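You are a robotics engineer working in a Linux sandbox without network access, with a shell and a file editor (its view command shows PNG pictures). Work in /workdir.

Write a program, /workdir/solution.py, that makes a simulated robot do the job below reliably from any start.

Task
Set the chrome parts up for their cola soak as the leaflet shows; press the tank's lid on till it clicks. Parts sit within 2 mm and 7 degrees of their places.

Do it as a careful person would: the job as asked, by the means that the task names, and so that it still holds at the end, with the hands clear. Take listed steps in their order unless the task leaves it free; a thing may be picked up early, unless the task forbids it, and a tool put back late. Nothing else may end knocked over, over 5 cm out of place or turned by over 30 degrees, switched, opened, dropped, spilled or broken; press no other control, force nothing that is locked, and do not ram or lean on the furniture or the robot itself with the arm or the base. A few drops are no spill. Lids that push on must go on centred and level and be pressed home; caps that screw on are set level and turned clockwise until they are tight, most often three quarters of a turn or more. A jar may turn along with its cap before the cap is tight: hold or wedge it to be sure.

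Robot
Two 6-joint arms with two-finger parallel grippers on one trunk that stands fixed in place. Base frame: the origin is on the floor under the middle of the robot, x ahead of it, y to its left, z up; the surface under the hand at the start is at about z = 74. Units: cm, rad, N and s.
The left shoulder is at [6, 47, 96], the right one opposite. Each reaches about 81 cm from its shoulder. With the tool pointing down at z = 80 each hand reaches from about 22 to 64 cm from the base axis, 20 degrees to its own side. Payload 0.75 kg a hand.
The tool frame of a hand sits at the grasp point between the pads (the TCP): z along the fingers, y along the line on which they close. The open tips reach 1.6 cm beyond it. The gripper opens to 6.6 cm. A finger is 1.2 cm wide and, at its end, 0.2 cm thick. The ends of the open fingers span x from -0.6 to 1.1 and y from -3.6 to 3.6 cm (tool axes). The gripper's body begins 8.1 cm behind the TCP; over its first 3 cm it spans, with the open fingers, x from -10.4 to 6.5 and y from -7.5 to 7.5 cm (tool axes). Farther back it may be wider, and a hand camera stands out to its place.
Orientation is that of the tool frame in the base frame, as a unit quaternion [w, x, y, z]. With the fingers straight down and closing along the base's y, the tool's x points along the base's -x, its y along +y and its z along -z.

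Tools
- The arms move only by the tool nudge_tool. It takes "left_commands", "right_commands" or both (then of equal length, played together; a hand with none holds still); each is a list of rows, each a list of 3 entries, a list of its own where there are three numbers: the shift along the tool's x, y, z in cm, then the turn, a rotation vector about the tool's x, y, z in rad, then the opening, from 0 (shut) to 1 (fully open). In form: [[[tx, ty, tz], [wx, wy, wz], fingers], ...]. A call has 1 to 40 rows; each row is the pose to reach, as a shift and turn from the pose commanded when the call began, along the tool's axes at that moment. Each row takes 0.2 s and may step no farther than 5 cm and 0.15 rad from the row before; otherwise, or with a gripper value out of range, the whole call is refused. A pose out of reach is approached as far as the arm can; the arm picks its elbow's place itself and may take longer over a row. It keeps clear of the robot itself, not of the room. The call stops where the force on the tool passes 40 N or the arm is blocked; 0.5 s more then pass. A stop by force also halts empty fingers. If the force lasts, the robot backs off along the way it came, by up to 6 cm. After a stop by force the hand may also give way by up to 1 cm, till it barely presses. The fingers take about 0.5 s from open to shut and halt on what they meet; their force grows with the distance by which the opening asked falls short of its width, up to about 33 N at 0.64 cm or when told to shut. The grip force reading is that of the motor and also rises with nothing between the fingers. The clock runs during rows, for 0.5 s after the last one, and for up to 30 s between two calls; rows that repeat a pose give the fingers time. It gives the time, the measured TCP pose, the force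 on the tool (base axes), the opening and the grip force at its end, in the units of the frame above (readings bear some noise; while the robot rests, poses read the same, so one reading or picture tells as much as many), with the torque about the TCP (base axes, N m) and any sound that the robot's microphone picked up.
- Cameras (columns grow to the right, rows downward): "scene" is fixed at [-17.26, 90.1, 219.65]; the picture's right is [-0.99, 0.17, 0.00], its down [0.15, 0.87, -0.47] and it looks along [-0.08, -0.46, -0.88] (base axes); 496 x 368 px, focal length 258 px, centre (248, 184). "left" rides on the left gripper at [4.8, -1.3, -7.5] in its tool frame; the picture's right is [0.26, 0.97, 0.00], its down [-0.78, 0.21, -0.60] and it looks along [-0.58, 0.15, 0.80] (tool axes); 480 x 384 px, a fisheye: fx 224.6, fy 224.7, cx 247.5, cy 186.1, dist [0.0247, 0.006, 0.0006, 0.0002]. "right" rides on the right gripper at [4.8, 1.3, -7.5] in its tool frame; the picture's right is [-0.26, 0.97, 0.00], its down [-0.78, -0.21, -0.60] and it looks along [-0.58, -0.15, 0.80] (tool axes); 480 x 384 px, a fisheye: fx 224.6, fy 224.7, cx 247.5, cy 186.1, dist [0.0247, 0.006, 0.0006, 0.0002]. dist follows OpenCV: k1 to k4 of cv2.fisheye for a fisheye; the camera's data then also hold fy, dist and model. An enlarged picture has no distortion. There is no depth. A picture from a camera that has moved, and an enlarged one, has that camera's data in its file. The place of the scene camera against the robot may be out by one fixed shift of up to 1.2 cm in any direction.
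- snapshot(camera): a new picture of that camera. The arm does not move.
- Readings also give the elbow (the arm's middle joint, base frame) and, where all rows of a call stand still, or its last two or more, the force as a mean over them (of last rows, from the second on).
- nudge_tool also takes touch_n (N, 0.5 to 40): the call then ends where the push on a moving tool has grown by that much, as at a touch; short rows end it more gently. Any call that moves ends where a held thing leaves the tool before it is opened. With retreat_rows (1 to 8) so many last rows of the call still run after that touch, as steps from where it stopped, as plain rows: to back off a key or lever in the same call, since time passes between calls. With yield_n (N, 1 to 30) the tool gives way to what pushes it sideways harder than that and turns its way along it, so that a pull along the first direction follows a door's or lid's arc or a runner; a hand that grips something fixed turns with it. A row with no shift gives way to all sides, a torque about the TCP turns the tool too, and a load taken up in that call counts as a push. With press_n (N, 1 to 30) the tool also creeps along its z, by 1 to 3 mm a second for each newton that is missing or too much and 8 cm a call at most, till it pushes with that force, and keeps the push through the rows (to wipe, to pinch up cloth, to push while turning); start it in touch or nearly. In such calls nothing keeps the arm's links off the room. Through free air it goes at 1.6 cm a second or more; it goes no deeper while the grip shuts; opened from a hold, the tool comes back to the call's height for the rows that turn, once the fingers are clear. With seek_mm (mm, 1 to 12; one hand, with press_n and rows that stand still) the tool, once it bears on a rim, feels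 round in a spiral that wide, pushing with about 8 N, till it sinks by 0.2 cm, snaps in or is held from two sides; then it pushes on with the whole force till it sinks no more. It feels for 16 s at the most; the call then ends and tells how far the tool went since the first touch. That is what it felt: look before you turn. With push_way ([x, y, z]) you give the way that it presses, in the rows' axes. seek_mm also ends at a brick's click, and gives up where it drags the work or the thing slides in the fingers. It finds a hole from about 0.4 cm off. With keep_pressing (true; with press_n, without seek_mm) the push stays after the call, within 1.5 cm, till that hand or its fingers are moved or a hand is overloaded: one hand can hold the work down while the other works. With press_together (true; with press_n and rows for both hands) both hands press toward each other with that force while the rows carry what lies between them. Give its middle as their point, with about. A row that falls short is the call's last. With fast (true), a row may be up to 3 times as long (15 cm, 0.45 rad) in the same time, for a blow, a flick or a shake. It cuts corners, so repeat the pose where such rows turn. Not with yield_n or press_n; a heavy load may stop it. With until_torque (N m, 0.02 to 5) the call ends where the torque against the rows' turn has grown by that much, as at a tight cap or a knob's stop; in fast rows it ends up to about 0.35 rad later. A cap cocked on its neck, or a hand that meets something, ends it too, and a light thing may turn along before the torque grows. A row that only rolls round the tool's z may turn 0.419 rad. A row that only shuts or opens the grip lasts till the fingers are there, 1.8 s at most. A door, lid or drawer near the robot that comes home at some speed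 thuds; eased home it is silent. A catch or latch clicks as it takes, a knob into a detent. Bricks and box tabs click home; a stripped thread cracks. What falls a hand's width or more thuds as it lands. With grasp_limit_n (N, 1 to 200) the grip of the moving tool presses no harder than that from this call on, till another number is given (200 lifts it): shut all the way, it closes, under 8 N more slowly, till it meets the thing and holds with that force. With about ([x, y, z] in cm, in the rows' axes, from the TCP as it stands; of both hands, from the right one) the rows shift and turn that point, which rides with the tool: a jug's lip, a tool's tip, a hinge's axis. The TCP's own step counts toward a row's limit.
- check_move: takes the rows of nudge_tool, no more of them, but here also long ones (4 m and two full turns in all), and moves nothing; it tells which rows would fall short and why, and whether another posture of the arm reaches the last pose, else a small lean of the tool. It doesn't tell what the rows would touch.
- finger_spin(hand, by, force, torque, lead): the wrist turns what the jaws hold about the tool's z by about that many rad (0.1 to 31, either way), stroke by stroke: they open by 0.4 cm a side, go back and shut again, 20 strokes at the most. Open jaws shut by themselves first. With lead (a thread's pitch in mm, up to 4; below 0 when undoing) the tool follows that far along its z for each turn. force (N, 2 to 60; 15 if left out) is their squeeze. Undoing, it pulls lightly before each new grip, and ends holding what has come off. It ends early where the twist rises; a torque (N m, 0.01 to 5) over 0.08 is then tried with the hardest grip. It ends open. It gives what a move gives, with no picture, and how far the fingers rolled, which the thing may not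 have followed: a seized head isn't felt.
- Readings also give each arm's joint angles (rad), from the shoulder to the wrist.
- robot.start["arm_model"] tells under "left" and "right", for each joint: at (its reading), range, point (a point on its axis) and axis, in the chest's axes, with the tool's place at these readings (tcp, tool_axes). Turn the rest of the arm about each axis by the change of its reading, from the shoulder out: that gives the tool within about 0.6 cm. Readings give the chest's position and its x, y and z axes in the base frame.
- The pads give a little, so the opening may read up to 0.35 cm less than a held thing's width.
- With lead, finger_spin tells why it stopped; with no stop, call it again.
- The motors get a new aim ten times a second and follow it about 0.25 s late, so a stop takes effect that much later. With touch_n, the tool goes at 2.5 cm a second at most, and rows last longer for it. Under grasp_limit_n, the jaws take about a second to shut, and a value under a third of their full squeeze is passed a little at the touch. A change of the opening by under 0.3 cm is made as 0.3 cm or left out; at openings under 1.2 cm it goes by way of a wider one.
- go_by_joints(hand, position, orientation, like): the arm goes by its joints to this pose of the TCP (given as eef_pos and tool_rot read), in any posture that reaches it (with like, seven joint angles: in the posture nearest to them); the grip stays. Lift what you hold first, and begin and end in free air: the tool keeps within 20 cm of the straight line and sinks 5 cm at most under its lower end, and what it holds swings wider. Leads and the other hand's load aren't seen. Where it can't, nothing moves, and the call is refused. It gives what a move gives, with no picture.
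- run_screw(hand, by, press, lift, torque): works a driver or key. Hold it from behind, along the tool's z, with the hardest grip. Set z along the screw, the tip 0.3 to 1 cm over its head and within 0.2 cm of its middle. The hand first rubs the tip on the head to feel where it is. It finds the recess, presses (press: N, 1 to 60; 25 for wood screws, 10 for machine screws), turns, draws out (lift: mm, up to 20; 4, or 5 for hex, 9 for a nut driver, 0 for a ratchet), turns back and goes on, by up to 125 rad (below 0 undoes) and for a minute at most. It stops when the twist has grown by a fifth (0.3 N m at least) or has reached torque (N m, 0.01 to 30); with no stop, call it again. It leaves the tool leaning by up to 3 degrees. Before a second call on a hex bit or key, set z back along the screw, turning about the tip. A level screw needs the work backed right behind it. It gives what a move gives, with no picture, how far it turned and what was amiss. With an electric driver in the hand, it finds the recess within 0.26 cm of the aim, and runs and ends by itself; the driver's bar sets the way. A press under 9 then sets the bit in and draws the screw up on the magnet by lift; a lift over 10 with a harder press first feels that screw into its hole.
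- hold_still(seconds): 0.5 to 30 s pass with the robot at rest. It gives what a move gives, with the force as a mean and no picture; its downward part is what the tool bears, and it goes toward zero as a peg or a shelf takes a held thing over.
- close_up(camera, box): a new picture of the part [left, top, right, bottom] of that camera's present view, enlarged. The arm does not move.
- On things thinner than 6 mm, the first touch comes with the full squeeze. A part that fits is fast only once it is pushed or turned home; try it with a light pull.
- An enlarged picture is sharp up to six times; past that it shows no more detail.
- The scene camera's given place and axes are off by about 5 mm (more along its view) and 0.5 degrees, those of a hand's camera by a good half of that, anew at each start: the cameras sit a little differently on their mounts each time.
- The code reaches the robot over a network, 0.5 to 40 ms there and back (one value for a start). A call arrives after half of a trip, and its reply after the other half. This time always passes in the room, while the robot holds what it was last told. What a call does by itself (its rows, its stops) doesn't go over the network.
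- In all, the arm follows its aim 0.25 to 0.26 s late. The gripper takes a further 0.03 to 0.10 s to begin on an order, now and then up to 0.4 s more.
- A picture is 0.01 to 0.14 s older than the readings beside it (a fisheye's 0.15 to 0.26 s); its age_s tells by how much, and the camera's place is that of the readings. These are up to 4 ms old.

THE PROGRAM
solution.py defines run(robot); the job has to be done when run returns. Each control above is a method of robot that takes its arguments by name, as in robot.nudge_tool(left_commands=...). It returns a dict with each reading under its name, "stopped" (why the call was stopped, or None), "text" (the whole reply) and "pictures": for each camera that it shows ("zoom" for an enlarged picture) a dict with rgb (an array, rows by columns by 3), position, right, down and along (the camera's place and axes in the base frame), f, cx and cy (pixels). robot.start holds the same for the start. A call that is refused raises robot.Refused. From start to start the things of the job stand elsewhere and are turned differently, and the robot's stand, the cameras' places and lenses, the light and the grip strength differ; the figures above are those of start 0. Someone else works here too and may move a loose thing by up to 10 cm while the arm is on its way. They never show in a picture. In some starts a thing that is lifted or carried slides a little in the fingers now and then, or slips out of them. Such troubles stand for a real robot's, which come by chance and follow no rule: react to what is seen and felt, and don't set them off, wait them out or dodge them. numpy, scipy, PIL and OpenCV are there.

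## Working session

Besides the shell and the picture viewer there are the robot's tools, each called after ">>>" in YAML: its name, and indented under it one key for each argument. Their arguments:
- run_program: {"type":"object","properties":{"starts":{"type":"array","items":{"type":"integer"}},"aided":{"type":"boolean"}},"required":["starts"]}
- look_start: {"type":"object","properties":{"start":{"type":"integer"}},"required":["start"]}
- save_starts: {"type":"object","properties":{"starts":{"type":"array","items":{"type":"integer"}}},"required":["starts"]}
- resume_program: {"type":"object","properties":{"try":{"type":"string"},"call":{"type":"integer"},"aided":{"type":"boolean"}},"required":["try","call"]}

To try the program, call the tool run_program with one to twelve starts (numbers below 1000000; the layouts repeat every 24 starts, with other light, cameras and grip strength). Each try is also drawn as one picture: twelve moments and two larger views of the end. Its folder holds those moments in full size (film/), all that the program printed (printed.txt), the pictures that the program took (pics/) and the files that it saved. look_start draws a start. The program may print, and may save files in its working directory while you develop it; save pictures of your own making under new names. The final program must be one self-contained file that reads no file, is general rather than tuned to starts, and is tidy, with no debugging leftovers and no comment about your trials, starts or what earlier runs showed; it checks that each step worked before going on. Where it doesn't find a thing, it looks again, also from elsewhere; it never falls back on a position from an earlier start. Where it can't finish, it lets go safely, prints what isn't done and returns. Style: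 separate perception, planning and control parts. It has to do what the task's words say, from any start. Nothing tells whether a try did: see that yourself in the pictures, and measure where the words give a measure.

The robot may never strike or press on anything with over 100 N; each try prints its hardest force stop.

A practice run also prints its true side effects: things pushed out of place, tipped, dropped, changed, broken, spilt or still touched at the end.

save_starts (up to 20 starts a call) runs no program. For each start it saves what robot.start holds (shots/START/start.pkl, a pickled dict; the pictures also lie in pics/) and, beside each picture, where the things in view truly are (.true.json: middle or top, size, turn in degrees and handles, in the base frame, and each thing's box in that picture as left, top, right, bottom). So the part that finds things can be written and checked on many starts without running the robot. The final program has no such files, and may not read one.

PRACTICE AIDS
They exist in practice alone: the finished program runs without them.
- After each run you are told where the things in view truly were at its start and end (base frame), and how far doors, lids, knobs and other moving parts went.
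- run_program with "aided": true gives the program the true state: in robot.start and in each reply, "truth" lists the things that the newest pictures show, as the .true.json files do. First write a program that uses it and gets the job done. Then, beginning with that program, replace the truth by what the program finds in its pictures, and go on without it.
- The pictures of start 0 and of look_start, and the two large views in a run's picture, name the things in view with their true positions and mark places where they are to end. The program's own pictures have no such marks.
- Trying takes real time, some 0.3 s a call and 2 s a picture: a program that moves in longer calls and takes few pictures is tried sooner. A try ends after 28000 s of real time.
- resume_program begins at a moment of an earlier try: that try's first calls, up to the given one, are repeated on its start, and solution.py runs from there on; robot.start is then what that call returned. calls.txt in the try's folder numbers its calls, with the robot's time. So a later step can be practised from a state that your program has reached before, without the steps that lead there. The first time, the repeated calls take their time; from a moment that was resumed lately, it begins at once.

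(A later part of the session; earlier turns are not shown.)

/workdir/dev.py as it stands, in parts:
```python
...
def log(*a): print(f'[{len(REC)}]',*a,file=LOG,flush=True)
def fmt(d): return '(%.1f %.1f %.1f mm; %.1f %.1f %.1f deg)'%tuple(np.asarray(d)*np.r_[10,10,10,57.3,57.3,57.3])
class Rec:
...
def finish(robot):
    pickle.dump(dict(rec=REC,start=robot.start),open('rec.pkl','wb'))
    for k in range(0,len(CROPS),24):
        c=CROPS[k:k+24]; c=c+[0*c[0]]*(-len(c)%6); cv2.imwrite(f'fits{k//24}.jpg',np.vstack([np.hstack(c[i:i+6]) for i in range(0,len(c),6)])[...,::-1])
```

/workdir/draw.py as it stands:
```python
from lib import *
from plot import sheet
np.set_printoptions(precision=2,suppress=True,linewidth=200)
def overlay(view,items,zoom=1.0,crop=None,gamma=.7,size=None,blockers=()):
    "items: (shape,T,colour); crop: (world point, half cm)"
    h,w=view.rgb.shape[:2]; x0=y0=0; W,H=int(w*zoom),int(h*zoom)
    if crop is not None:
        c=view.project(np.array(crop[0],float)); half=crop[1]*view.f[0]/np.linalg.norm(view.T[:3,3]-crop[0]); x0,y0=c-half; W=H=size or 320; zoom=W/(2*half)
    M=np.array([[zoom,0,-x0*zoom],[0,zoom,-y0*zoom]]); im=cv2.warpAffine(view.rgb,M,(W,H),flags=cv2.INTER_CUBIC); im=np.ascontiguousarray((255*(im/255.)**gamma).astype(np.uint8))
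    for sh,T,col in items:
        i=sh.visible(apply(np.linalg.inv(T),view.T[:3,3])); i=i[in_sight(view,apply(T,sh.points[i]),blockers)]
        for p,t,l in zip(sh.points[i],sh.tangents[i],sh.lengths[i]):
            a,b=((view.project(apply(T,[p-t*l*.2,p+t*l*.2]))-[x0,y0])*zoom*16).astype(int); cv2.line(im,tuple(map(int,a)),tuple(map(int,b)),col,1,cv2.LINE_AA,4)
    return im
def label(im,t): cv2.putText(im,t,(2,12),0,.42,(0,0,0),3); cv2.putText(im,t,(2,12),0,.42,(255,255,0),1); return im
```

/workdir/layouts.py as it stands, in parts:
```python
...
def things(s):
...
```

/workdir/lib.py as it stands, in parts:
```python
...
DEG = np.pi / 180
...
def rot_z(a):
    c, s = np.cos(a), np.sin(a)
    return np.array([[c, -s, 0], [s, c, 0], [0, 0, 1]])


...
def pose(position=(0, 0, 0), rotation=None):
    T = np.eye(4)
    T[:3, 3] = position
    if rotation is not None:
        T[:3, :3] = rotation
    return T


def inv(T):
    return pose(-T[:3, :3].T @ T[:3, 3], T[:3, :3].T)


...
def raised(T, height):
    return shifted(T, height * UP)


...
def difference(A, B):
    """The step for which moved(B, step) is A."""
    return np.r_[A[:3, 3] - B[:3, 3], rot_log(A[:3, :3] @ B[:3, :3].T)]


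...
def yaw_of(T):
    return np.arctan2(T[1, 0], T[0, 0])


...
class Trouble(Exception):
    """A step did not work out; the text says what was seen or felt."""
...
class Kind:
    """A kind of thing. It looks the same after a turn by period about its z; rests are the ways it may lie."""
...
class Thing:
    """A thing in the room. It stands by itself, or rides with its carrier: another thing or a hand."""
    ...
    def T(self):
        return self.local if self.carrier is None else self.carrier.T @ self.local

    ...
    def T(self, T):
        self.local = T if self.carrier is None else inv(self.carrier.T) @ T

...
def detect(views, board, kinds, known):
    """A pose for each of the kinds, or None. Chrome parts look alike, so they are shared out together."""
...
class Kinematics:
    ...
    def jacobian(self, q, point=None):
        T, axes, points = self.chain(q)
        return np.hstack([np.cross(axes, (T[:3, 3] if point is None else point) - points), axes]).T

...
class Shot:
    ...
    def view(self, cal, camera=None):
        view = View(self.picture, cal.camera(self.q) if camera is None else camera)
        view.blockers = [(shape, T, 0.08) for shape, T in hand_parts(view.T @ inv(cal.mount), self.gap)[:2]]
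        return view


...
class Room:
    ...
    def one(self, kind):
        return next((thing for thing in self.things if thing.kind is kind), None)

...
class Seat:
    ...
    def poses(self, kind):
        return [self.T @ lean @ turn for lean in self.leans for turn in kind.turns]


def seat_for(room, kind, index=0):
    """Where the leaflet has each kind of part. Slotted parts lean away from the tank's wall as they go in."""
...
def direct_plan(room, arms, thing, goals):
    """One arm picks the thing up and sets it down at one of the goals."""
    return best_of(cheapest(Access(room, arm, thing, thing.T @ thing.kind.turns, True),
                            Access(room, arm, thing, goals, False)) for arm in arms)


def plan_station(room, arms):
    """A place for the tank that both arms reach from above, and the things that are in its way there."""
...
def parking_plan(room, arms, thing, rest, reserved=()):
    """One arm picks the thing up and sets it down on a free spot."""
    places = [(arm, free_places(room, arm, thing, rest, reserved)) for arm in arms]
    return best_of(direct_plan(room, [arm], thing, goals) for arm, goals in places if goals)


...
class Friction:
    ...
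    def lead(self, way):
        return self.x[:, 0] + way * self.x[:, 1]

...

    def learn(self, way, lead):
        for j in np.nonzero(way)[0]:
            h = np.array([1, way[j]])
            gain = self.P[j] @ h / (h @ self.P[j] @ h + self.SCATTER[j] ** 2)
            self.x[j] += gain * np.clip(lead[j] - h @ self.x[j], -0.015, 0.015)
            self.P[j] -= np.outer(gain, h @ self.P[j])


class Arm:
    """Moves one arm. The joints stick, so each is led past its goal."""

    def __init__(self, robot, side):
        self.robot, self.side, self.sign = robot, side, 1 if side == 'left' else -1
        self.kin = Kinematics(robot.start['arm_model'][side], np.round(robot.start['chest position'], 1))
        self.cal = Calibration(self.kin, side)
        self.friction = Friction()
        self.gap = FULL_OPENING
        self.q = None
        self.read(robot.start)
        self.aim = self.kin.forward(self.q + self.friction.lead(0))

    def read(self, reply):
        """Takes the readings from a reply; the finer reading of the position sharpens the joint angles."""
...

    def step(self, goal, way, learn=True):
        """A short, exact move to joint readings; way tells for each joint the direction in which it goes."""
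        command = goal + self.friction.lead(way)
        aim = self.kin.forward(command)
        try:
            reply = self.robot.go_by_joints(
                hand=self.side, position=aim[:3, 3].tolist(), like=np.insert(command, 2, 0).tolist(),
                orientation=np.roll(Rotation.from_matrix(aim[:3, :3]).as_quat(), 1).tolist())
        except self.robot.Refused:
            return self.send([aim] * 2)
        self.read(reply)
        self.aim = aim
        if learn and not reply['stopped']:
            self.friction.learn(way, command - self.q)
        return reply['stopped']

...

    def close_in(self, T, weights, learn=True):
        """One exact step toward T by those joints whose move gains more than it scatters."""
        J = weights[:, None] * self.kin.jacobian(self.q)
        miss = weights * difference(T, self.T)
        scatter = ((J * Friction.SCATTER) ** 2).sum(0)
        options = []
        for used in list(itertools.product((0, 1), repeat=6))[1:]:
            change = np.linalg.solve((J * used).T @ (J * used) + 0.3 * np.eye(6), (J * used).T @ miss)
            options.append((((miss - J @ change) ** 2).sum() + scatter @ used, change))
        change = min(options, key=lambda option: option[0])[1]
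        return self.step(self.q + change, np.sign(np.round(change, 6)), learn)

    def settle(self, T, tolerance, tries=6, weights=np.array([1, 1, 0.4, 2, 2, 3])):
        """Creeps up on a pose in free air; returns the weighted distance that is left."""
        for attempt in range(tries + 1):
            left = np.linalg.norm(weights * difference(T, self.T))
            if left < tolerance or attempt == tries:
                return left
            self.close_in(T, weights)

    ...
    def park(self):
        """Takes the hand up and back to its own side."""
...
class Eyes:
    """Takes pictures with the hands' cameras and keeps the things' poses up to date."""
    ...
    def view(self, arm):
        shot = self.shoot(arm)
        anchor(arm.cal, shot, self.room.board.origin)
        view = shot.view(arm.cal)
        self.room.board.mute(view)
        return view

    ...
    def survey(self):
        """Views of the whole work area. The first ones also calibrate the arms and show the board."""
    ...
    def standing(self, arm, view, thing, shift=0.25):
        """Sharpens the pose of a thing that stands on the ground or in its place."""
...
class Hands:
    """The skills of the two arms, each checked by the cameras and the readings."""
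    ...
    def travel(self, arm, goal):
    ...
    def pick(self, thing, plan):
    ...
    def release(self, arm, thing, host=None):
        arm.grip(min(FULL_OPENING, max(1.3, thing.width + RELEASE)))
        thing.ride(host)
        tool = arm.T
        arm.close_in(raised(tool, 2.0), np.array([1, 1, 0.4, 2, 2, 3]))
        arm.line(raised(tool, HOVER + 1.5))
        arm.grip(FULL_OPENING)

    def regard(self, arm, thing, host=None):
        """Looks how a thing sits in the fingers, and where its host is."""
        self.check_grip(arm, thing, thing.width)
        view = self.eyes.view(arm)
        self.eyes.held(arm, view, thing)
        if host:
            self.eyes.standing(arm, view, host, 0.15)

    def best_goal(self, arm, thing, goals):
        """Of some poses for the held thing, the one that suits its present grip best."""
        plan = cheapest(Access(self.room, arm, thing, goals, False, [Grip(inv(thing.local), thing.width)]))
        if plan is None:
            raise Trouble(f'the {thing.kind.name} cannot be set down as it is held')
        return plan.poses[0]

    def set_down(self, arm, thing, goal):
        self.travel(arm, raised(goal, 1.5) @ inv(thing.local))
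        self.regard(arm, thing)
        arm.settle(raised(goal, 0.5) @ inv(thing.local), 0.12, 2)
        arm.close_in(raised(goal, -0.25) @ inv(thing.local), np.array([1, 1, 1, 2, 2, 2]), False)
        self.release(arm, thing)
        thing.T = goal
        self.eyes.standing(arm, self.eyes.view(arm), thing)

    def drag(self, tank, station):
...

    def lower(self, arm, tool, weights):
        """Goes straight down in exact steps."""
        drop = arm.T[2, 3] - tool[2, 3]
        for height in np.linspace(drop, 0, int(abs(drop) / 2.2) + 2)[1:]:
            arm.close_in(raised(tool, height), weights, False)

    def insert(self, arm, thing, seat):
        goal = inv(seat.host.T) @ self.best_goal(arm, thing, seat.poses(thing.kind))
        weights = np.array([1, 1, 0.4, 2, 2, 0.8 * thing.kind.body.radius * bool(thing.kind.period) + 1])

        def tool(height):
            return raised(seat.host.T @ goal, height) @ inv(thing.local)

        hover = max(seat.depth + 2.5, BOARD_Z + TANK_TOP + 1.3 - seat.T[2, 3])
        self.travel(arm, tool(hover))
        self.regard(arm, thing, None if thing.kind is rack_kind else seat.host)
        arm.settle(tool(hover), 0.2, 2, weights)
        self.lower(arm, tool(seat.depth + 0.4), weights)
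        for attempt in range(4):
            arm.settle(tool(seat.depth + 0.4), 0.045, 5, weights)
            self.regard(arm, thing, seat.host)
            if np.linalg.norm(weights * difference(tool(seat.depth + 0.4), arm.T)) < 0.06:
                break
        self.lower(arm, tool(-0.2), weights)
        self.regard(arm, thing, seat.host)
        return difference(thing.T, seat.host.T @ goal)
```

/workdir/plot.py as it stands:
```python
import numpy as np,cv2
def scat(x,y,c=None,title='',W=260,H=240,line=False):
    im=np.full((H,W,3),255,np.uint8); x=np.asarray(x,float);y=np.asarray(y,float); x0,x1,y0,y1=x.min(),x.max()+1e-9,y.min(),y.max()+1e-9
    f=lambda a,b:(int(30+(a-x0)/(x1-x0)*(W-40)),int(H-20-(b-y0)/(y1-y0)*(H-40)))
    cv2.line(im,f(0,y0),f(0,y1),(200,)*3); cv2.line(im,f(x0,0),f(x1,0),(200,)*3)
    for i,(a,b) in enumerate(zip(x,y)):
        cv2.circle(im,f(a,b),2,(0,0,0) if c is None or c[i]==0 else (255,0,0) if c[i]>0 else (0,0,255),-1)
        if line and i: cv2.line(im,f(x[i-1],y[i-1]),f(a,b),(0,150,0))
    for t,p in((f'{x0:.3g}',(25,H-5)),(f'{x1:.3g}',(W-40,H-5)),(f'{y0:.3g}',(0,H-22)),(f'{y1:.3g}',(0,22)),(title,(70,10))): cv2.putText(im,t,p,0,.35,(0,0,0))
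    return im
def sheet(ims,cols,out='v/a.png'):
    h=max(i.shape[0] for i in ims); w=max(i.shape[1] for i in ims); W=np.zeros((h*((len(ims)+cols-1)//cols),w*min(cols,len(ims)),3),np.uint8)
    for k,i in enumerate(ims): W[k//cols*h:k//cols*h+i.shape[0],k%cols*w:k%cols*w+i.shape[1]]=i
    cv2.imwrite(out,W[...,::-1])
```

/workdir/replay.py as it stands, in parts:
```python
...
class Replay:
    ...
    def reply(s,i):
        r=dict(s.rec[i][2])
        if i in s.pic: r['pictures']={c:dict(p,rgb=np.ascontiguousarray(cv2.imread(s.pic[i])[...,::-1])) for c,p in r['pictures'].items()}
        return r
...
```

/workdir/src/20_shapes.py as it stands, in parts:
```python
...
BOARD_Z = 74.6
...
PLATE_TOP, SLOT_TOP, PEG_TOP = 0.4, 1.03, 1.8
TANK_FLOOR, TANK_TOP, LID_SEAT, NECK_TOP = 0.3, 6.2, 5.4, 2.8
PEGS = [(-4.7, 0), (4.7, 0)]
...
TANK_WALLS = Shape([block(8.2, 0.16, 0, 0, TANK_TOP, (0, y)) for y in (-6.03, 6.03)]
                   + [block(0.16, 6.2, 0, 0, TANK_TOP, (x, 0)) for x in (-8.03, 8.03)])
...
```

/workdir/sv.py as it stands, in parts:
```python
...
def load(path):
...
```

```bash
cd /workdir; cat off.py replay.py c3.py; ls runs start0 start0/pics shots | head -100
```

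```text
from draw import *
from layouts import things
import pickle,time
KINDS={k.name.split()[-1]:k for k in (tank_kind,rack_kind,lid_kind,stand_kind,funnel_kind,rim_kind,grille_kind,bumper_kind)}
class FakeArm:
    def __init__(s,st,side):
        s.side=side; s.kin=Kinematics(st['arm_model'][side],np.array([0,0,96.])); s.cal=Calibration(s.kin,side); s.gap=6.6; s.q=np.array(st[side+'_joint angles'])[JOINTS]
    @property
    def T(s): return s.cal.tool(s.q)
def true_room(s,tr=None,off=(0,0)):
    tr=tr or things(s); b=[t for t in things(s) if t['name'].endswith('tank')][0]
    B=Board.__new__(Board); B.near=37.8+off[0]; B.left=b['centre'][1]+36+off[1]; B.right=B.left-72
    room=Room(B)
    for t in tr:
        k=KINDS.get(t['name'].split()[-1])
        if not k: continue
        R=rot_z(t['yaw']*DEG)
        if t['tilt']>40: R=R@(rot_y(63*DEG) if k is funnel_kind else ON_SIDE)
        T=shifted(resting(k.body,R),[t['centre'][0]+off[0],t['centre'][1]+off[1],0])
        room.things.append(Thing(k,raised(T,t['foot_top_z'][0]) if t['tilt']<1 else B.rested(k.body,raised(T,74.6))))
    return room
def fake_arms(s):
    st=pickle.load(open(f'shots/{s}/start.pkl','rb')); return [FakeArm(st,x) for x in('left','right')]
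def map_room(room,title='',S=5):
    im=np.full((55*S,95*S,3),255,np.uint8); px=lambda P:np.c_[(48-P[:,1])*S,(76-P[:,0])*S].astype(np.int32); B=room.board
    cv2.polylines(im,[px(np.array([[B.near,B.left],[76,B.left],[76,B.right],[B.near,B.right]]))],True,(0,160,0))
    for t in room.things:
        col={'rack':(230,180,0),'lid':(0,0,255),'funnel':(255,0,0),'tank':(0,150,150),'rim':(0,0,0),'grille':(200,0,200),'bumper':(120,70,0)}.get(t.kind.name,(200,160,100))
        cv2.polylines(im,[cv2.convexHull(px(apply(t.T,t.kind.body.corners)))],True,col,1 if tilt_of(t.T)<.6 else 2)
    return label(im,title)
if __name__=='__main__': sheet([map_room(true_room(s),str(s),4) for s in range(24)],5)
from draw import *
import pickle,glob,re,time,lib
from layouts import things
class End(Exception): pass
class Replay:
    class Refused(Exception): pass
    def __init__(s,d):
        s.d=d; D=pickle.load(open(d+'/rec.pkl','rb')); s.rec=D['rec']; s.start=D['start']; s.i=0
        s.files=sorted(glob.glob(d+'/pics/*.png')); s.files=[f for f in s.files if not f.split('/')[-1].startswith('000')]
        s.files.sort(key=lambda f:int(f.split('/')[-1].split('_')[0])); s.pic={}; k=0
        for i,(n,_,r) in enumerate(s.rec):
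            if r and r.get('pictures'): s.pic[i]=s.files[k] if k<len(s.files) else None; k+=1
    def reply(s,i):
        r=dict(s.rec[i][2])
        if i in s.pic: r['pictures']={c:dict(p,rgb=np.ascontiguousarray(cv2.imread(s.pic[i])[...,::-1])) for c,p in r['pictures'].items()}
        return r
    def __getattr__(s,n):
        def f(**k):
            while s.i<len(s.rec) and s.rec[s.i][0]!=n: s.i+=1
            if s.i>=len(s.rec): raise End
            s.i+=1
            if s.rec[s.i-1][2] is None: raise s.Refused()
            return s.reply(s.i-1)
        return f
def first_survey(d):
    R=Replay(d); arms=[Arm(R,x) for x in('left','right')]; shots={a:[] for a in arms}; seen=[]
    for i,(n,k,r) in enumerate(R.rec):
        if n=='snapshot':
            a=arms[k['camera']=='right']
            if len(seen)==14 or (seen and seen[-1]=='right' and a.side=='left'): break
            a.read(R.rec[i-1][2]); shots[a].append(Shot(R.reply(i)['pictures'][a.side],a.q,a.opening)); seen.append(a.side)
    origin,views=calibrate(arms,shots); B=Board(views,origin); [B.mute(v) for v in views]
    tr=[t for t in things(int(re.search(r'start(\d+)',d)[1])%24) if 'size' in t]; yc=[t for t in tr if t['name'].endswith('tank')][0]['centre'][1]
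    return arms,B,views,tr,wrap(origin-[39.8,yc],10)
from replay import *
import sys
R=Replay(sys.argv[1]); A={s:Arm(R,s) for s in('left','right')}
for i,(n,k,r) in enumerate(R.rec):
    if r is None or 'left_joint angles' not in r: continue
    old={s:a.q for s,a in A.items()}
    for a in A.values(): a.read(r)
    if n=='go_by_joints' and int(sys.argv[2])<=i<=int(sys.argv[3]):
        a=A[k['hand']]; c=np.delete(k['like'],2); print(i+1,'t%.1f'%r['t'],'q',a.q,'cmd-q0',((c-old[a.side])*1e3).round().astype(int),'moved',((a.q-old[a.side])*1e3).round().astype(int),'lead',((c-a.q)*1e3).round().astype(int))
runs:
002_start0
003_start0
004_start0
005_start0
007_start0
008_start0
008_start9
009_start0
010_start4
011_start4
012_start4
013_start4
014_start4
014_start7
015_start5
015_start9
016_start0
017_start0

shots:
0
1
10
11
12
13
14
15
16
17
18
19
2
20
21
22
23
3
4
5
6
7
8
9

start0:
pics

start0/pics:
000_left.json
000_left.png
000_right.json
000_right.png
000_scene.json
000_scene.png
```

```bash
cd /workdir && ls runs/017_start0 runs/017_start0/film | head -50; cat runs/017_start0/log.txt | tail -60; cat runs/017_start0/printed.txt | head
```

```text
runs/017_start0:
calls.txt
film
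film.png
fits0.jpg
fits1.jpg
log.txt
pics
printed.txt
rec.pkl
solution.py

runs/017_start0/film:
00_0s.png
01_12s.png
02_30s.png
03_41s.png
04_58s.png
05_90s.png
06_106s.png
07_123s.png
08_148s.png
09_165s.png
10_196s.png
11_207s.png
[77] anchor True (0.7 0.9 0.7 mm; 0.0 0.1 0.1 deg)
[78] fit rack q0.66 seen 199 (0.2 0.1 -0.2 mm; -0.1 0.1 -0.1 deg)
[81] settle 1 0.09 (-0.8 0.0 -0.2 mm; -0.6 0.6 -0.3 deg)
[84] settle 3 0.10 (-0.8 -0.3 -0.0 mm; -0.4 1.5 0.1 deg)
[85] insert left rack 
[90] anchor True (-0.6 -0.7 -0.3 mm; 0.1 0.1 0.1 deg)
[90] fit rack held q0.56 seen 122 (0.7 0.1 1.1 mm; 0.2 -1.0 -0.1 deg)
[91] settle 1 0.17 (0.6 -1.3 1.9 mm; 0.2 -1.4 -0.1 deg)
[100] settle 5 0.09 (-0.6 -0.3 -0.4 mm; 1.7 -0.1 0.1 deg)
[102] anchor True (-0.2 0.5 0.0 mm; -0.1 -0.0 -0.2 deg)
[102] fit rack held q0.54 seen 123 (0.3 -0.1 -0.2 mm; -0.2 -0.2 0.0 deg)
[102] fit tank q0.54 seen 26 (-0.1 -0.1 0.5 mm; -0.2 0.0 -0.3 deg)
[107] settle 5 0.08 (0.1 0.4 -0.6 mm; 1.5 -0.4 -0.2 deg)
[109] anchor True (0.1 -0.0 -0.0 mm; -0.0 -0.0 0.1 deg)
[109] fit rack held q0.53 seen 122 (0.1 -0.0 0.0 mm; 0.0 -0.1 -0.0 deg)
[109] fit tank q0.55 seen 27 (0.1 0.0 -0.2 mm; -0.1 -0.1 -0.1 deg)
[114] settle 5 0.09 (-0.3 -0.3 1.6 mm; 1.4 -0.4 0.0 deg)
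[116] anchor True (-0.3 0.1 -0.3 mm; 0.1 0.1 -0.1 deg)
[116] fit rack held q0.55 seen 122 (0.0 -0.0 0.1 mm; -0.0 -0.1 0.1 deg)
[116] fit tank q0.54 seen 27 (-0.1 -0.2 0.2 mm; 0.1 -0.3 -0.1 deg)
[121] settle 5 0.09 (0.6 -0.3 0.5 mm; 1.3 -0.5 -0.0 deg)
[123] anchor True (0.1 -0.0 0.3 mm; -0.1 -0.0 -0.0 deg)
[123] fit rack held q0.55 seen 122 (0.1 -0.1 0.0 mm; -0.1 -0.2 -0.1 deg)
[123] fit tank q0.56 seen 27 (-0.0 -0.1 0.1 mm; -0.0 -0.2 -0.0 deg)
[126] anchor True (0.0 0.1 0.0 mm; -0.0 -0.0 0.1 deg)
[126] fit rack held q0.53 seen 123 (-0.3 -0.5 -0.1 mm; -1.0 0.5 -0.0 deg)
[126] fit tank q0.54 seen 26 (0.0 0.0 -0.1 mm; -0.0 -0.1 0.0 deg)
[126] RESULT rack (0.5 1.1 1.9 mm; 0.4 0.6 -0.0 deg)
[126] release left rack tank
[132] anchor True (-0.3 -0.0 0.3 mm; 0.0 0.1 0.0 deg)
[132] fit tank q0.63 seen 66 (-0.1 0.1 -0.2 mm; 0.2 0.7 0.2 deg)
[133] fit rack q0.60 seen 200 (-0.6 1.5 2.7 mm; 0.3 0.0 0.3 deg)
[133] AFTER rack [-0.14 -0.09  0.57]
[133] plan rim 0.4780743260901509
[133] pick rim left
[137] anchor True (1.2 -0.1 -0.9 mm; 0.1 -0.1 0.1 deg)
[138] fit rim q0.77 seen 28 (-0.0 0.1 0.0 mm; -0.0 -0.0 -0.0 deg)
[140] settle 0 0.10 (-0.8 -0.5 0.4 mm; -0.1 0.5 0.4 deg)
[143] settle 3 0.06 (-0.1 -0.2 -0.6 mm; 0.2 0.6 0.2 deg)
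[144] insert left rim 
[149] anchor True (0.8 -0.0 0.6 mm; 0.1 0.2 0.1 deg)
[150] fit rim held q0.73 seen 26 (-0.0 0.2 -0.2 mm; -0.3 0.3 -0.0 deg)
[151] fit rack q0.57 seen 123 (0.5 -0.1 -0.3 mm; -0.2 0.1 0.1 deg)
[151] settle 0 0.09 (-0.4 0.6 -1.3 mm; 0.0 0.6 -0.1 deg)
[159] settle 5 0.07 (-0.4 0.5 -0.5 mm; -0.2 0.4 0.1 deg)
[161] anchor True (-0.1 -0.1 -0.5 mm; 0.0 -0.1 -0.0 deg)
[162] fit rim held q0.74 seen 26 (0.0 0.0 0.1 mm; 0.0 -0.1 -0.0 deg)
[163] fit rack q0.56 seen 121 (-0.1 0.1 -0.3 mm; -0.0 -0.0 0.0 deg)
[168] settle 5 0.08 (0.4 -0.7 -0.2 mm; -0.5 0.1 0.0 deg)
[170] anchor True (-0.1 0.1 0.0 mm; 0.0 0.0 0.0 deg)
[171] fit rim held q0.73 seen 26 (0.0 0.0 0.0 mm; 0.0 -0.0 -0.0 deg)
[172] fit rack q0.54 seen 119 (-0.0 -0.0 -0.0 mm; -0.0 0.0 -0.0 deg)
[175] anchor True (0.0 0.0 0.2 mm; -0.0 -0.0 0.0 deg)
[176] fit rim held q0.75 seen 26 (0.0 0.1 0.1 mm; 0.3 -0.1 -0.0 deg)
[177] fit rack q0.55 seen 118 (0.3 -0.2 -0.1 mm; -0.1 -0.0 -0.0 deg)
[177] RESULT rim (1.9 -3.3 14.5 mm; -0.7 -0.7 0.0 deg)
[177] release left rim rack
[183] anchor True (0.0 -0.1 -0.2 mm; -0.0 0.1 -0.1 deg)
[184] fit rack q0.56 seen 202 (-1.2 1.0 0.5 mm; 0.2 0.0 0.6 deg)
[185] fit rim q0.14 seen 24 (0.2 0.2 -0.1 mm; -0.0 -0.0 0.0 deg)
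trouble the rim is not where it was
```

View /workdir/start0/pics/000_scene.png

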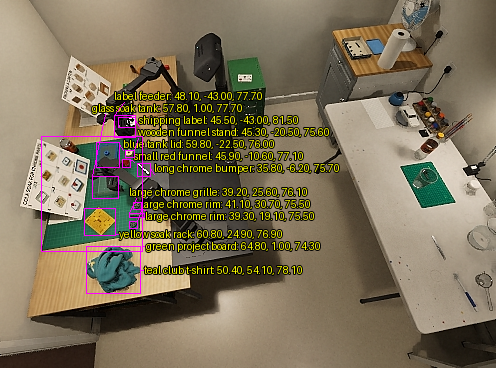

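View /workdir/runs/017_start0/fits1.jpg

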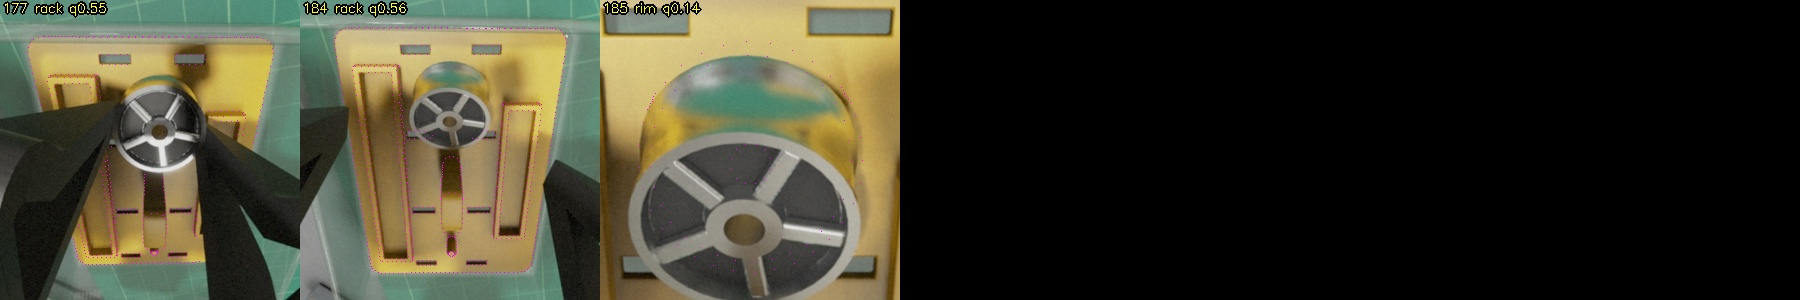

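```bash
cd /workdir && python3 c3.py runs/017_start0 150 176; ls runs/017_start0/pics | tail -22; cat draw.py | head -40
```

```text
152 t188.3 q [ 0.77  0.82  1.07 -0.05  1.28 -1.16] cmd-q0 [  0  24  -7   3 -25   7] moved [ -1  27   0   2 -28   7] lead [ 1 -3 -7  1  3  0]
153 t189.1 q [ 0.77  0.85  1.07 -0.05  1.27 -1.16] cmd-q0 [  0  25  -7   3 -18   4] moved [ 0 34  0  0 -8  0] lead [  0  -8  -8   3 -10   4]
154 t189.9 q [ 0.77  0.85  1.11 -0.06  1.2  -1.15] cmd-q0 [  0 -18  44  -4 -84   5] moved [  0   1  37  -2 -74   3] lead [  0 -20   6  -2 -10   2]
155 t190.6 q [ 0.77  0.86  1.12 -0.06  1.19 -1.15] cmd-q0 [ 0  0 -7 -4 -3  5] moved [ 0  7  7 -3 -5  0] lead [  0  -7 -15  -1   2   5]
156 t191.3 q [ 0.77  0.86  1.11 -0.06  1.19 -1.15] cmd-q0 [  0 -42  -7   3  -3   8] moved [ 0  2 -3  0  2  5] lead [  0 -43  -4   3  -5   3]
157 t192.1 q [ 0.77  0.86  1.11 -0.06  1.19 -1.15] cmd-q0 [  0 -49  -7   3  -3   1] moved [ 0 -6  0  3 -2  0] lead [  0 -44  -8   0  -2   1]
158 t192.8 q [ 0.77  0.86  1.11 -0.06  1.19 -1.15] cmd-q0 [  0 -25  -7  -4  -3   1] moved [ 0  0  0 -3 -2  2] lead [  0 -25  -8  -1  -1  -1]
159 t193.6 q [ 0.77  0.86  1.11 -0.06  1.2  -1.15] cmd-q0 [  0 -45  -7   3   3   1] moved [ 0 -1  0  0  7  0] lead [  0 -44  -7   3  -4   1]
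164 t195.5 q [ 0.77  0.86  1.11 -0.06  1.19 -1.15] cmd-q0 [ 0 -1 -7 -4  0  1] moved [ 0  7  0 -3 -1  0] lead [ 0 -8 -8 -1  1  1]
165 t196.2 q [ 0.77  0.86  1.11 -0.06  1.19 -1.15] cmd-q0 [  0 -26  -7   3   2   1] moved [ 0  0 -1  1  0  0] lead [  0 -26  -7   2   1   1]
166 t197.0 q [ 0.77  0.86  1.11 -0.06  1.19 -1.15] cmd-q0 [  0 -26  -7   3   3   1] moved [0 0 0 0 0 0] lead [  0 -26  -7   3   3   1]
167 t197.7 q [ 0.77  0.86  1.11 -0.06  1.19 -1.15] cmd-q0 [  0 -26  -7   3   4   1] moved [0 0 0 0 0 0] lead [  0 -26  -7   3   4   1]
168 t198.4 q [ 0.77  0.86  1.11 -0.06  1.19 -1.15] cmd-q0 [  0 -26  -7   3   5   1] moved [0 0 0 0 0 0] lead [  0 -26  -7   3   5   1]
173 t200.4 q [ 0.77  0.86  1.11 -0.06  1.17 -1.14] cmd-q0 [  0  29  -7   3 -30   1] moved [  1   7   0   0 -19   2] lead [ -1  22  -7   3 -11  -1]
186_zoom.json
186_zoom.png
187_zoom.json
187_zoom.png
195_left.json
195_left.png
196_zoom.json
196_zoom.png
197_zoom.json
197_zoom.png
200_left.json
200_left.png
201_zoom.json
201_zoom.png
202_zoom.json
202_zoom.png
209_left.json
209_left.png
210_zoom.json
210_zoom.png
211_zoom.json
211_zoom.png
from lib import *
from plot import sheet
np.set_printoptions(precision=2,suppress=True,linewidth=200)
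def overlay(view,items,zoom=1.0,crop=None,gamma=.7,size=None,blockers=()):
    "items: (shape,T,colour); crop: (world point, half cm)"
    h,w=view.rgb.shape[:2]; x0=y0=0; W,H=int(w*zoom),int(h*zoom)
    if crop is not None:
        c=view.project(np.array(crop[0],float)); half=crop[1]*view.f[0]/np.linalg.norm(view.T[:3,3]-crop[0]); x0,y0=c-half; W=H=size or 320; zoom=W/(2*half)
    M=np.array([[zoom,0,-x0*zoom],[0,zoom,-y0*zoom]]); im=cv2.warpAffine(view.rgb,M,(W,H),flags=cv2.INTER_CUBIC); im=np.ascontiguousarray((255*(im/255.)**gamma).astype(np.uint8))
    for sh,T,col in items:
        i=sh.visible(apply(np.linalg.inv(T),view.T[:3,3])); i=i[in_sight(view,apply(T,sh.points[i]),blockers)]
        for p,t,l in zip(sh.points[i],sh.tangents[i],sh.lengths[i]):
            a,b=((view.project(apply(T,[p-t*l*.2,p+t*l*.2]))-[x0,y0])*zoom*16).astype(int); cv2.line(im,tuple(map(int,a)),tuple(map(int,b)),col,1,cv2.LINE_AA,4)
    return im
def label(im,t): cv2.putText(im,t,(2,12),0,.42,(0,0,0),3); cv2.putText(im,t,(2,12),0,.42,(255,255,0),1); return im
```

```bash
cd /workdir && grep -l "workdir" *.py; cat build.py; sed -n 1,12p runs/017_start0/calls.txt; sed -n 150,175p runs/017_start0/calls.txt | cut -c1-150; python3 - <<'E'
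import pickle
D=pickle.load(open('runs/017_start0/rec.pkl','rb'))
print(D['rec'][172][2]['text']); print(D['rec'][140][2]['text'][:1500])
E
```

```text
build.py
layouts.py
import glob,sys
parts=sorted(glob.glob('/workdir/src/*.py'))
lib=''.join(open(p).read() for p in parts)
open('/workdir/lib.py','w').write(lib)
open('/workdir/solution.py','w').write(lib+''.join('\n\n'+open(f).read() for f in sys.argv[1:]))
1 2.5 s nudge_tool
2 5.3 s nudge_tool
3 8.0 s nudge_tool
4 9.0 s hold_still
5 9.0 s snapshot
6 12.3 s nudge_tool
7 13.4 s hold_still
8 13.4 s snapshot
9 15.3 s nudge_tool
10 16.3 s hold_still
11 16.3 s snapshot
12 18.5 s nudge_tool
150 187.4 s close_up
151 187.5 s close_up
152 188.3 s go_by_joints
153 189.1 s go_by_joints
154 189.9 s go_by_joints
155 190.6 s go_by_joints
156 191.3 s go_by_joints
157 192.1 s go_by_joints
158 192.8 s go_by_joints
159 193.6 s go_by_joints
160 194.6 s hold_still
161 194.6 s snapshot
162 194.6 s close_up
163 194.7 s close_up
164 195.5 s go_by_joints
165 196.2 s go_by_joints
166 197.0 s go_by_joints
167 197.7 s go_by_joints
168 198.4 s go_by_joints
169 199.4 s hold_still
170 199.4 s snapshot
171 199.5 s close_up
172 199.5 s close_up
173 200.4 s go_by_joints
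174 201.4 s hold_still
175 201.4 s snapshot
t: 200.4
left_eef_pos: [45.46, 10.04, 79.17]
left_tool_rot: [-0.009, 0.824, 0.566, 0.026]
left_force: [-6.4, 5.0, 19.9]
left_moment: [0.38, 0.17, 0.03]
left_opening: 3.43
left_grasp_force: 32.8
left_joint angles: [0.771, 0.864, 0.0, 1.114, -0.058, 1.173, -1.143]
left_elbow: [25.09, 28.39, 111.0]
right_eef_pos: [27.08, -36.26, 102.29]
right_tool_rot: [0.01, -0.247, 0.969, 0.0]
right_force: [0.2, -1.2, -0.9]
right_moment: [0.03, -0.01, 0.0]
right_opening: 6.6
right_grasp_force: 0.1
right_joint angles: [0.476, -0.41, 0.0, 2.101, -0.005, 1.431, -0.023]
right_elbow: [0.2, -50.0, 125.91]
chest position: [-0.04, -0.01, 96.0]
chest axes: [[1.0, 0.0, 0.0004], [0.0, 1.0, 0.0], [-0.0004, 0.0, 1.0]]
t: 177.6
left_eef_pos: [41.0, 30.48, 76.88]
left_tool_rot: [-0.055, 0.34, 0.939, 0.0]
left_force: [-2.1, 0.8, 1.7]
left_moment: [0.04, 0.07, 0.02]
left_opening: 5.2
left_grasp_force: 0.1
left_joint angles: [0.436, 0.538, 0.0, 1.855, 0.012, 0.859, -0.265]
left_elbow: [24.59, 38.29, 118.71]
right_eef_pos: [27.08, -36.26, 102.29]
right_tool_rot: [0.01, -0.247, 0.969, 0.0]
right_force: [0.8, 0.2, 0.2]
right_moment: [0.02, 0.01, 0.02]
right_opening: 6.6
right_grasp_force: 0.0
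right_joint angles: [0.476, -0.41, 0.0, 2.101, -0.005, 1.431, -0.023]
right_elbow: [0.2, -50.0, 125.91]
chest position: [-0.01, -0.01, 96.0]
chest axes: [[1.0, 0.0, 0.0], [0.0, 1.0, 0.0], [0.0, 0.0, 1.0]]
```

```bash
cd /workdir && python3 - <<'E'
import re
def sub(f,a,b):
    s=open(f).read(); assert s.count(a)==1,(f,a,s.count(a)); open(f,'w').write(s.replace(a,b))
sub('src/20_shapes.py','TANK_FLOOR, TANK_TOP, LID_SEAT, NECK_TOP = 0.3,','TANK_FLOOR, TANK_TOP, LID_SEAT, NECK_TOP = 0.5,')
f='src/70_arm.py'
sub(f,'''    def learn(self, way, lead):
        for j in np.nonzero(way)[0]:
            h = np.array([1, way[j]])
            gain = self.P[j] @ h / (h @ self.P[j] @ h + self.SCATTER[j] ** 2)
            self.x[j] += gain * np.clip(lead[j] - h @ self.x[j], -0.015, 0.015)
            self.P[j] -= np.outer(gain, h @ self.P[j])
''','''    def learn(self, way, lead, change):
        """A joint that has stayed where it was needs more lead than it had."""
        for j in np.nonzero(way)[0]:
            h, stuck = np.array([1, way[j]]), change[j] * way[j] < 6e-4
            variance = h @ self.P[j] @ h + self.SCATTER[j] ** 2
            gain = self.P[j] @ h / variance
            self.x[j] += gain * np.clip(lead[j] - h @ self.x[j] + stuck * way[j] * variance ** 0.5, -0.015, 0.015)
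            self.P[j] -= np.outer(gain, h @ self.P[j]) * (not stuck)
''')
sub(f,'''    def step(self, goal, way, learn=True):
        """A short, exact move to joint readings; way tells for each joint the direction in which it goes."""
        command = goal + self.friction.lead(way)
''','''    def step(self, goal, way, push=None):
        """A short, exact move to joint readings; way tells for each joint the direction in which it goes.

        push is the downward force (N) with which the tool is to bear on what it may touch; None in free air."""
        start = self.q
        command = goal + self.friction.lead(way) - (push or 0) * self.kin.jacobian(goal)[2] / self.STIFFNESS
''')
sub(f,'''        if learn and not reply['stopped']:
            self.friction.learn(way, command - self.q)
''','''        if push is None and not reply['stopped']:
            self.friction.learn(way, command - self.q, self.q - start)
''')
sub(f,'''    """Moves one arm. The joints stick, so each is led past its goal."""
''','''    """Moves one arm. The joints stick, so each is led past its goal."""

    STIFFNESS = np.array([8000, 8000, 8000, 4000, 4000, 4000])  # N cm per rad
''')
sub(f,'def close_in(self, T, weights, learn=True):','def close_in(self, T, weights, push=None):')
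sub(f,'''        for used in list(itertools.product((0, 1), repeat=6))[1:]:
''','''        for used in list(itertools.product((0, 1), repeat=6))[1:]:
            if push is not None and not used[1]:
                continue
''')
sub(f,'''        return self.step(self.q + change, np.sign(np.round(change, 6)), learn)
''','''        way = np.sign(np.round(change, 6))
        way[1] = 1 if push else way[1]
        return self.step(self.q + change, way, push)

    def sink(self, T, weights, pace=0.2, force=2.0):
        """Goes straight down to T in short steps, or till something bears the tool; returns the height left."""
        push, height = 0.0, self.T[2, 3] - T[2, 3]
        while height > 0 and push <= force:
            self.close_in(raised(T, height - pace), np.r_[weights[:2], 1, weights[3:]], push)
            way, height = height - self.T[2, 3] + T[2, 3], self.T[2, 3] - T[2, 3]
            push = push + 0.5 if way < 0.4 * pace else max(0.0, push - 0.25 * (way > pace))
        return height
''')
f='src/80_hands.py'
sub(f,"np.array([1, 1, 1, 2, 2, 2]), False)","np.array([1, 1, 1, 2, 2, 2]), 0)")
s=open(f).read()
s=s[:s.index('    def lower(self')]+'''    def lower(self, arm, tool, weights):
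        """Goes straight down through free air in exact steps."""
        drop = arm.T[2, 3] - tool[2, 3]
        for height in np.linspace(drop, 0, int(abs(drop) / 2.2) + 2)[1:]:
            arm.close_in(raised(tool, height), weights)

    def insert(self, arm, thing, seat):
        goal = inv(seat.host.T) @ self.best_goal(arm, thing, seat.poses(thing.kind))
        radius = thing.kind.body.radius
        weights = np.array([1, 1, 0.4, 4, 4, 0.8 * radius * bool(thing.kind.period) + 0.5])

        def tool(height):
            return raised(seat.host.T @ goal, height) @ inv(thing.local)

        hover = max(seat.depth + 2.5, BOARD_Z + TANK_TOP + 1.3 - seat.T[2, 3])
        self.travel(arm, tool(hover))
        self.regard(arm, thing, None if thing.kind is rack_kind else seat.host)
        arm.settle(tool(hover), 0.2, 2, weights)
        self.lower(arm, tool(seat.depth + 0.6), weights)
        for attempt in range(4):
            arm.settle(tool(seat.depth + 0.45), 0.1, 4, weights)
            self.regard(arm, thing, seat.host)
            arm.settle(tool(seat.depth + 0.35), 0.06, 4, weights)
            arm.sink(tool(-0.2), weights)
            self.regard(arm, thing, seat.host)
            miss = difference(thing.T, seat.host.T @ goal)
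            if miss[2] < 0.3:
                break
        return miss
'''
open(f,'w').write(s)
E
cat >> dev.py <<'E'
_sink=Arm.sink
def sink(self,T,*a,**k):
    self.trace=T; r=_sink(self,T,*a,**k); self.trace=None; log('sunk %.2f'%r,' | '.join(TR)); TR.clear(); return r
Arm.sink=sink; Arm.trace=None; TR=[]
_step=Arm.step
def step(self,goal,way,push=None):
    r=_step(self,goal,way,push)
    if self.trace is not None: TR.append('%.1f %.1f %.1f'%tuple(10*difference(self.T,self.trace)[:3])+(' p%.1f'%push if push else ''))
    return r
Arm.step=step
import io,base64,zlib
def _named(): return {k:v for k,v in globals().items() if isinstance(v,(Kind,Shape)) or (isinstance(v,type) and v.__module__==Kind.__module__)}
def checkpoint(state,robot):
    ids={id(v):k for k,v in _named().items()}; ids[id(robot)]='robot'
    class P(pickle.Pickler):
        def persistent_id(s,o): return ids.get(id(o))
    b=io.BytesIO(); P(b).dump((len(REC),{k:v for k,v in robot.start.items()},state)); open(f'ck{len(REC)}.pkl','wb').write(b.getvalue()); log('CHECKPOINT')
def restore(robot):
    names=dict(_named(),robot=robot)
    class U(pickle.Unpickler):
        def persistent_load(s,k): return names[k]
    n,start,state=U(io.BytesIO(zlib.decompress(base64.b64decode(CK)))).load(); robot.start=start; REC.extend([('',{},None)]*n); return state
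E
cat > build.py <<'E'
import glob,sys,zlib,base64
parts=sorted(glob.glob('/workdir/src/*.py'))
lib=''.join(open(p).read() for p in parts)
open('/workdir/lib.py','w').write(lib)
ck=[f for f in sys.argv[1:] if f.endswith('.pkl')]; dev=[f for f in sys.argv[1:] if f.endswith('.py')]
tail='\nCK=%r\n'%(base64.b64encode(zlib.compress(open(ck[0],'rb').read())) if ck else None) if dev else ''
open('/workdir/solution.py','w').write(lib+''.join('\n\n'+open(f).read() for f in dev)+tail)
E
cat > t_a.py <<'E'
def run(robot):
    robot=Rec(robot)
    try:
        if CK: H,todo,plan=restore(robot); arms,eyes,room=H.arms,H.eyes,H.room
        else:
            arms=[Arm(robot,s) for s in('left','right')]; eyes=Eyes(robot,arms); views=eyes.survey(); room=eyes.room
            kinds=[rack_kind,lid_kind,funnel_kind,tank_kind,stand_kind,rim_kind,rim_kind,grille_kind,bumper_kind]
            room.things=[Thing(k,T) for k,T in zip(kinds,detect(views,room.board,kinds,[]))]
            tank=room.one(tank_kind)
            if tank.T[0,1]<0: tank.T=tank.T@pose(rotation=rot_z(np.pi))
            H=Hands(arms,eyes); station,blocking=plan_station(room,arms); log(station[:3,3],yaw_of(station)/DEG,[t.kind.name for t in blocking])
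            for t in blocking:
                plan=parking_plan(room,arms,t,np.eye(3),[(TANK_WALLS,station)]); H.pick(t,plan); H.set_down(plan.arm,t,plan.poses[1])
            H.drag(tank,station); todo=list(zip([room.things[k] for k in(0,5,6,7,8,1,2)],(0,0,1,0,0,0,0))); plan=None
        while todo:
            t,i=todo[0]; seat=seat_for(room,t.kind,i)
            if plan is None:
                plan=direct_plan(room,arms,t,seat.poses(t.kind)); log('plan',t.kind.name,plan and plan.cost)
                if plan is None: raise Trouble('no plan')
                H.pick(t,plan); checkpoint((H,todo,plan),robot)
            d=H.insert(plan.arm,t,seat); log('RESULT',t.kind.name,fmt(d)); H.release(plan.arm,t,seat.host)
            t.T=min(seat.T@t.kind.turns,key=lambda T:np.linalg.norm(difference(T,t.T)))
            v=eyes.view(plan.arm); eyes.standing(plan.arm,v,seat.host,.15); eyes.standing(plan.arm,v,t,.15); log('AFTER',t.kind.name,t.local[:3,3])
            todo.pop(0); plan=None; checkpoint((H,todo,plan),robot)
        for a in arms: a.park()
    except Trouble as e: print('trouble',e)
    finally: finish(robot)
E
python3 build.py dev.py t_a.py && python3 -c "import solution"
```

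```text
(no output)
```

>>> run_program:
  starts: [0]

```text
start 0: the program ran to its end; ended at 161 s after 116 calls; force stops 0; side effects: none; picture: runs/018_start0/film.png
truly, at the start (base frame, cm): yellow soak rack middle [60.8, 24.9, 76.9], turned 136.0 degrees; large chrome rim middle [41.1, 30.7, 75.5], turned -96.0 degrees; large chrome rim middle [39.3, 19.1, 75.5], turned -61.0 degrees; large chrome grille middle [39.2, 25.6, 76.1], turned 170.0 degrees; long chrome bumper middle [35.8, -6.2, 75.7], turned -53.0 degrees; small red funnel middle [45.9, -10.6, 77.1], turned 8.0 degrees; blue tank lid middle [59.8, -22.5, 76.0], turned -90.0 degrees; glass soak tank middle [57.8, 1.0, 77.7], turned -90.0 degrees; wooden funnel stand middle [45.3, -20.5, 75.6], turned -90.0 degrees; green project board middle [64.8, 1.0, 74.3], turned -90.0 degrees; shipping label middle [45.5, -43.0, 81.5], turned -90.0 degrees; label feeder middle [48.1, -43.0, 77.7], turned -90.0 degrees; teal club t-shirt middle [50.4, 54.1, 78.1], its own corners (two of the hem, then the upper outer ends) [[36.9, 58.5, 74.2], [50.5, 55.9, 74.1], [41.9, 46.5, 74.3], [43.5, 62.0, 74.1]], the middle of its top edge [64.4, 53.2, 74.9], 13% lying open
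truly, at the end (base frame, cm): yellow soak rack middle [44.7, 6.5, 77.4], turned -100.0 degrees; large chrome rim middle [49.3, 29.8, 75.5], turned -82.0 degrees; large chrome rim middle [39.3, 19.1, 75.5], turned -61.0 degrees; large chrome grille middle [39.2, 25.6, 76.1], turned 170.0 degrees; long chrome bumper middle [35.8, -6.2, 75.7], turned -53.0 degrees; small red funnel middle [45.9, -10.6, 77.1], turned 8.0 degrees; blue tank lid middle [59.8, -22.5, 76.0], turned -90.0 degrees; glass soak tank middle [45.0, 6.3, 77.7], turned -100.0 degrees; teal club t-shirt middle [50.4, 54.1, 78.1], its own corners (two of the hem, then the upper outer ends) [[36.9, 58.5, 74.2], [50.5, 55.9, 74.1], [41.9, 46.5, 74.3], [43.5, 62.0, 74.1]], the middle of its top edge [64.4, 53.2, 74.9], 13% lying open; shipping label middle [45.5, -43.0, 81.5], turned -90.0 degrees; label feeder middle [48.1, -43.0, 77.7], turned -90.0 degrees; brown carton left wall middle [28.0, -59.0, 74.8], turned to 2.0 degrees (shut 90.0, open 0.0); wooden funnel stand middle [45.3, -20.5, 75.6], turned -90.0 degrees; brown carton left bottom flap middle [19.5, -59.0, 74.8], turned to 0.0 degrees (shut 90.0, open 0.0); brown carton left top flap middle [36.5, -59.0, 74.8], turned to 0.0 degrees (shut 90.0, open 0.0); green project board middle [64.8, 1.0, 74.3], turned -90.0 degrees
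truly, parts that move: brown carton left wall turns from 90 (shut) to 0 (open) degrees: 2 at the start, 2 to 2 on the way, 2 at the end; brown carton left bottom flap turns from 90 (shut) to 0 (open) degrees: 0 at the start, 0 to 0 on the way, 0 at the end; brown carton left top flap turns from 90 (shut) to 0 (open) degrees: 0 at the start, 0 to 0 on the way, 0 at the end; brown carton front bottom flap turns from 90 (shut) to 0 (open) degrees: 0 at the start, 0 to 0 on the way, 0 at the end; brown carton front top flap turns from 90 (shut) to 0 (open) degrees: 0 at the start, 0 to 0 on the way, 0 at the end
trouble out of sight
```

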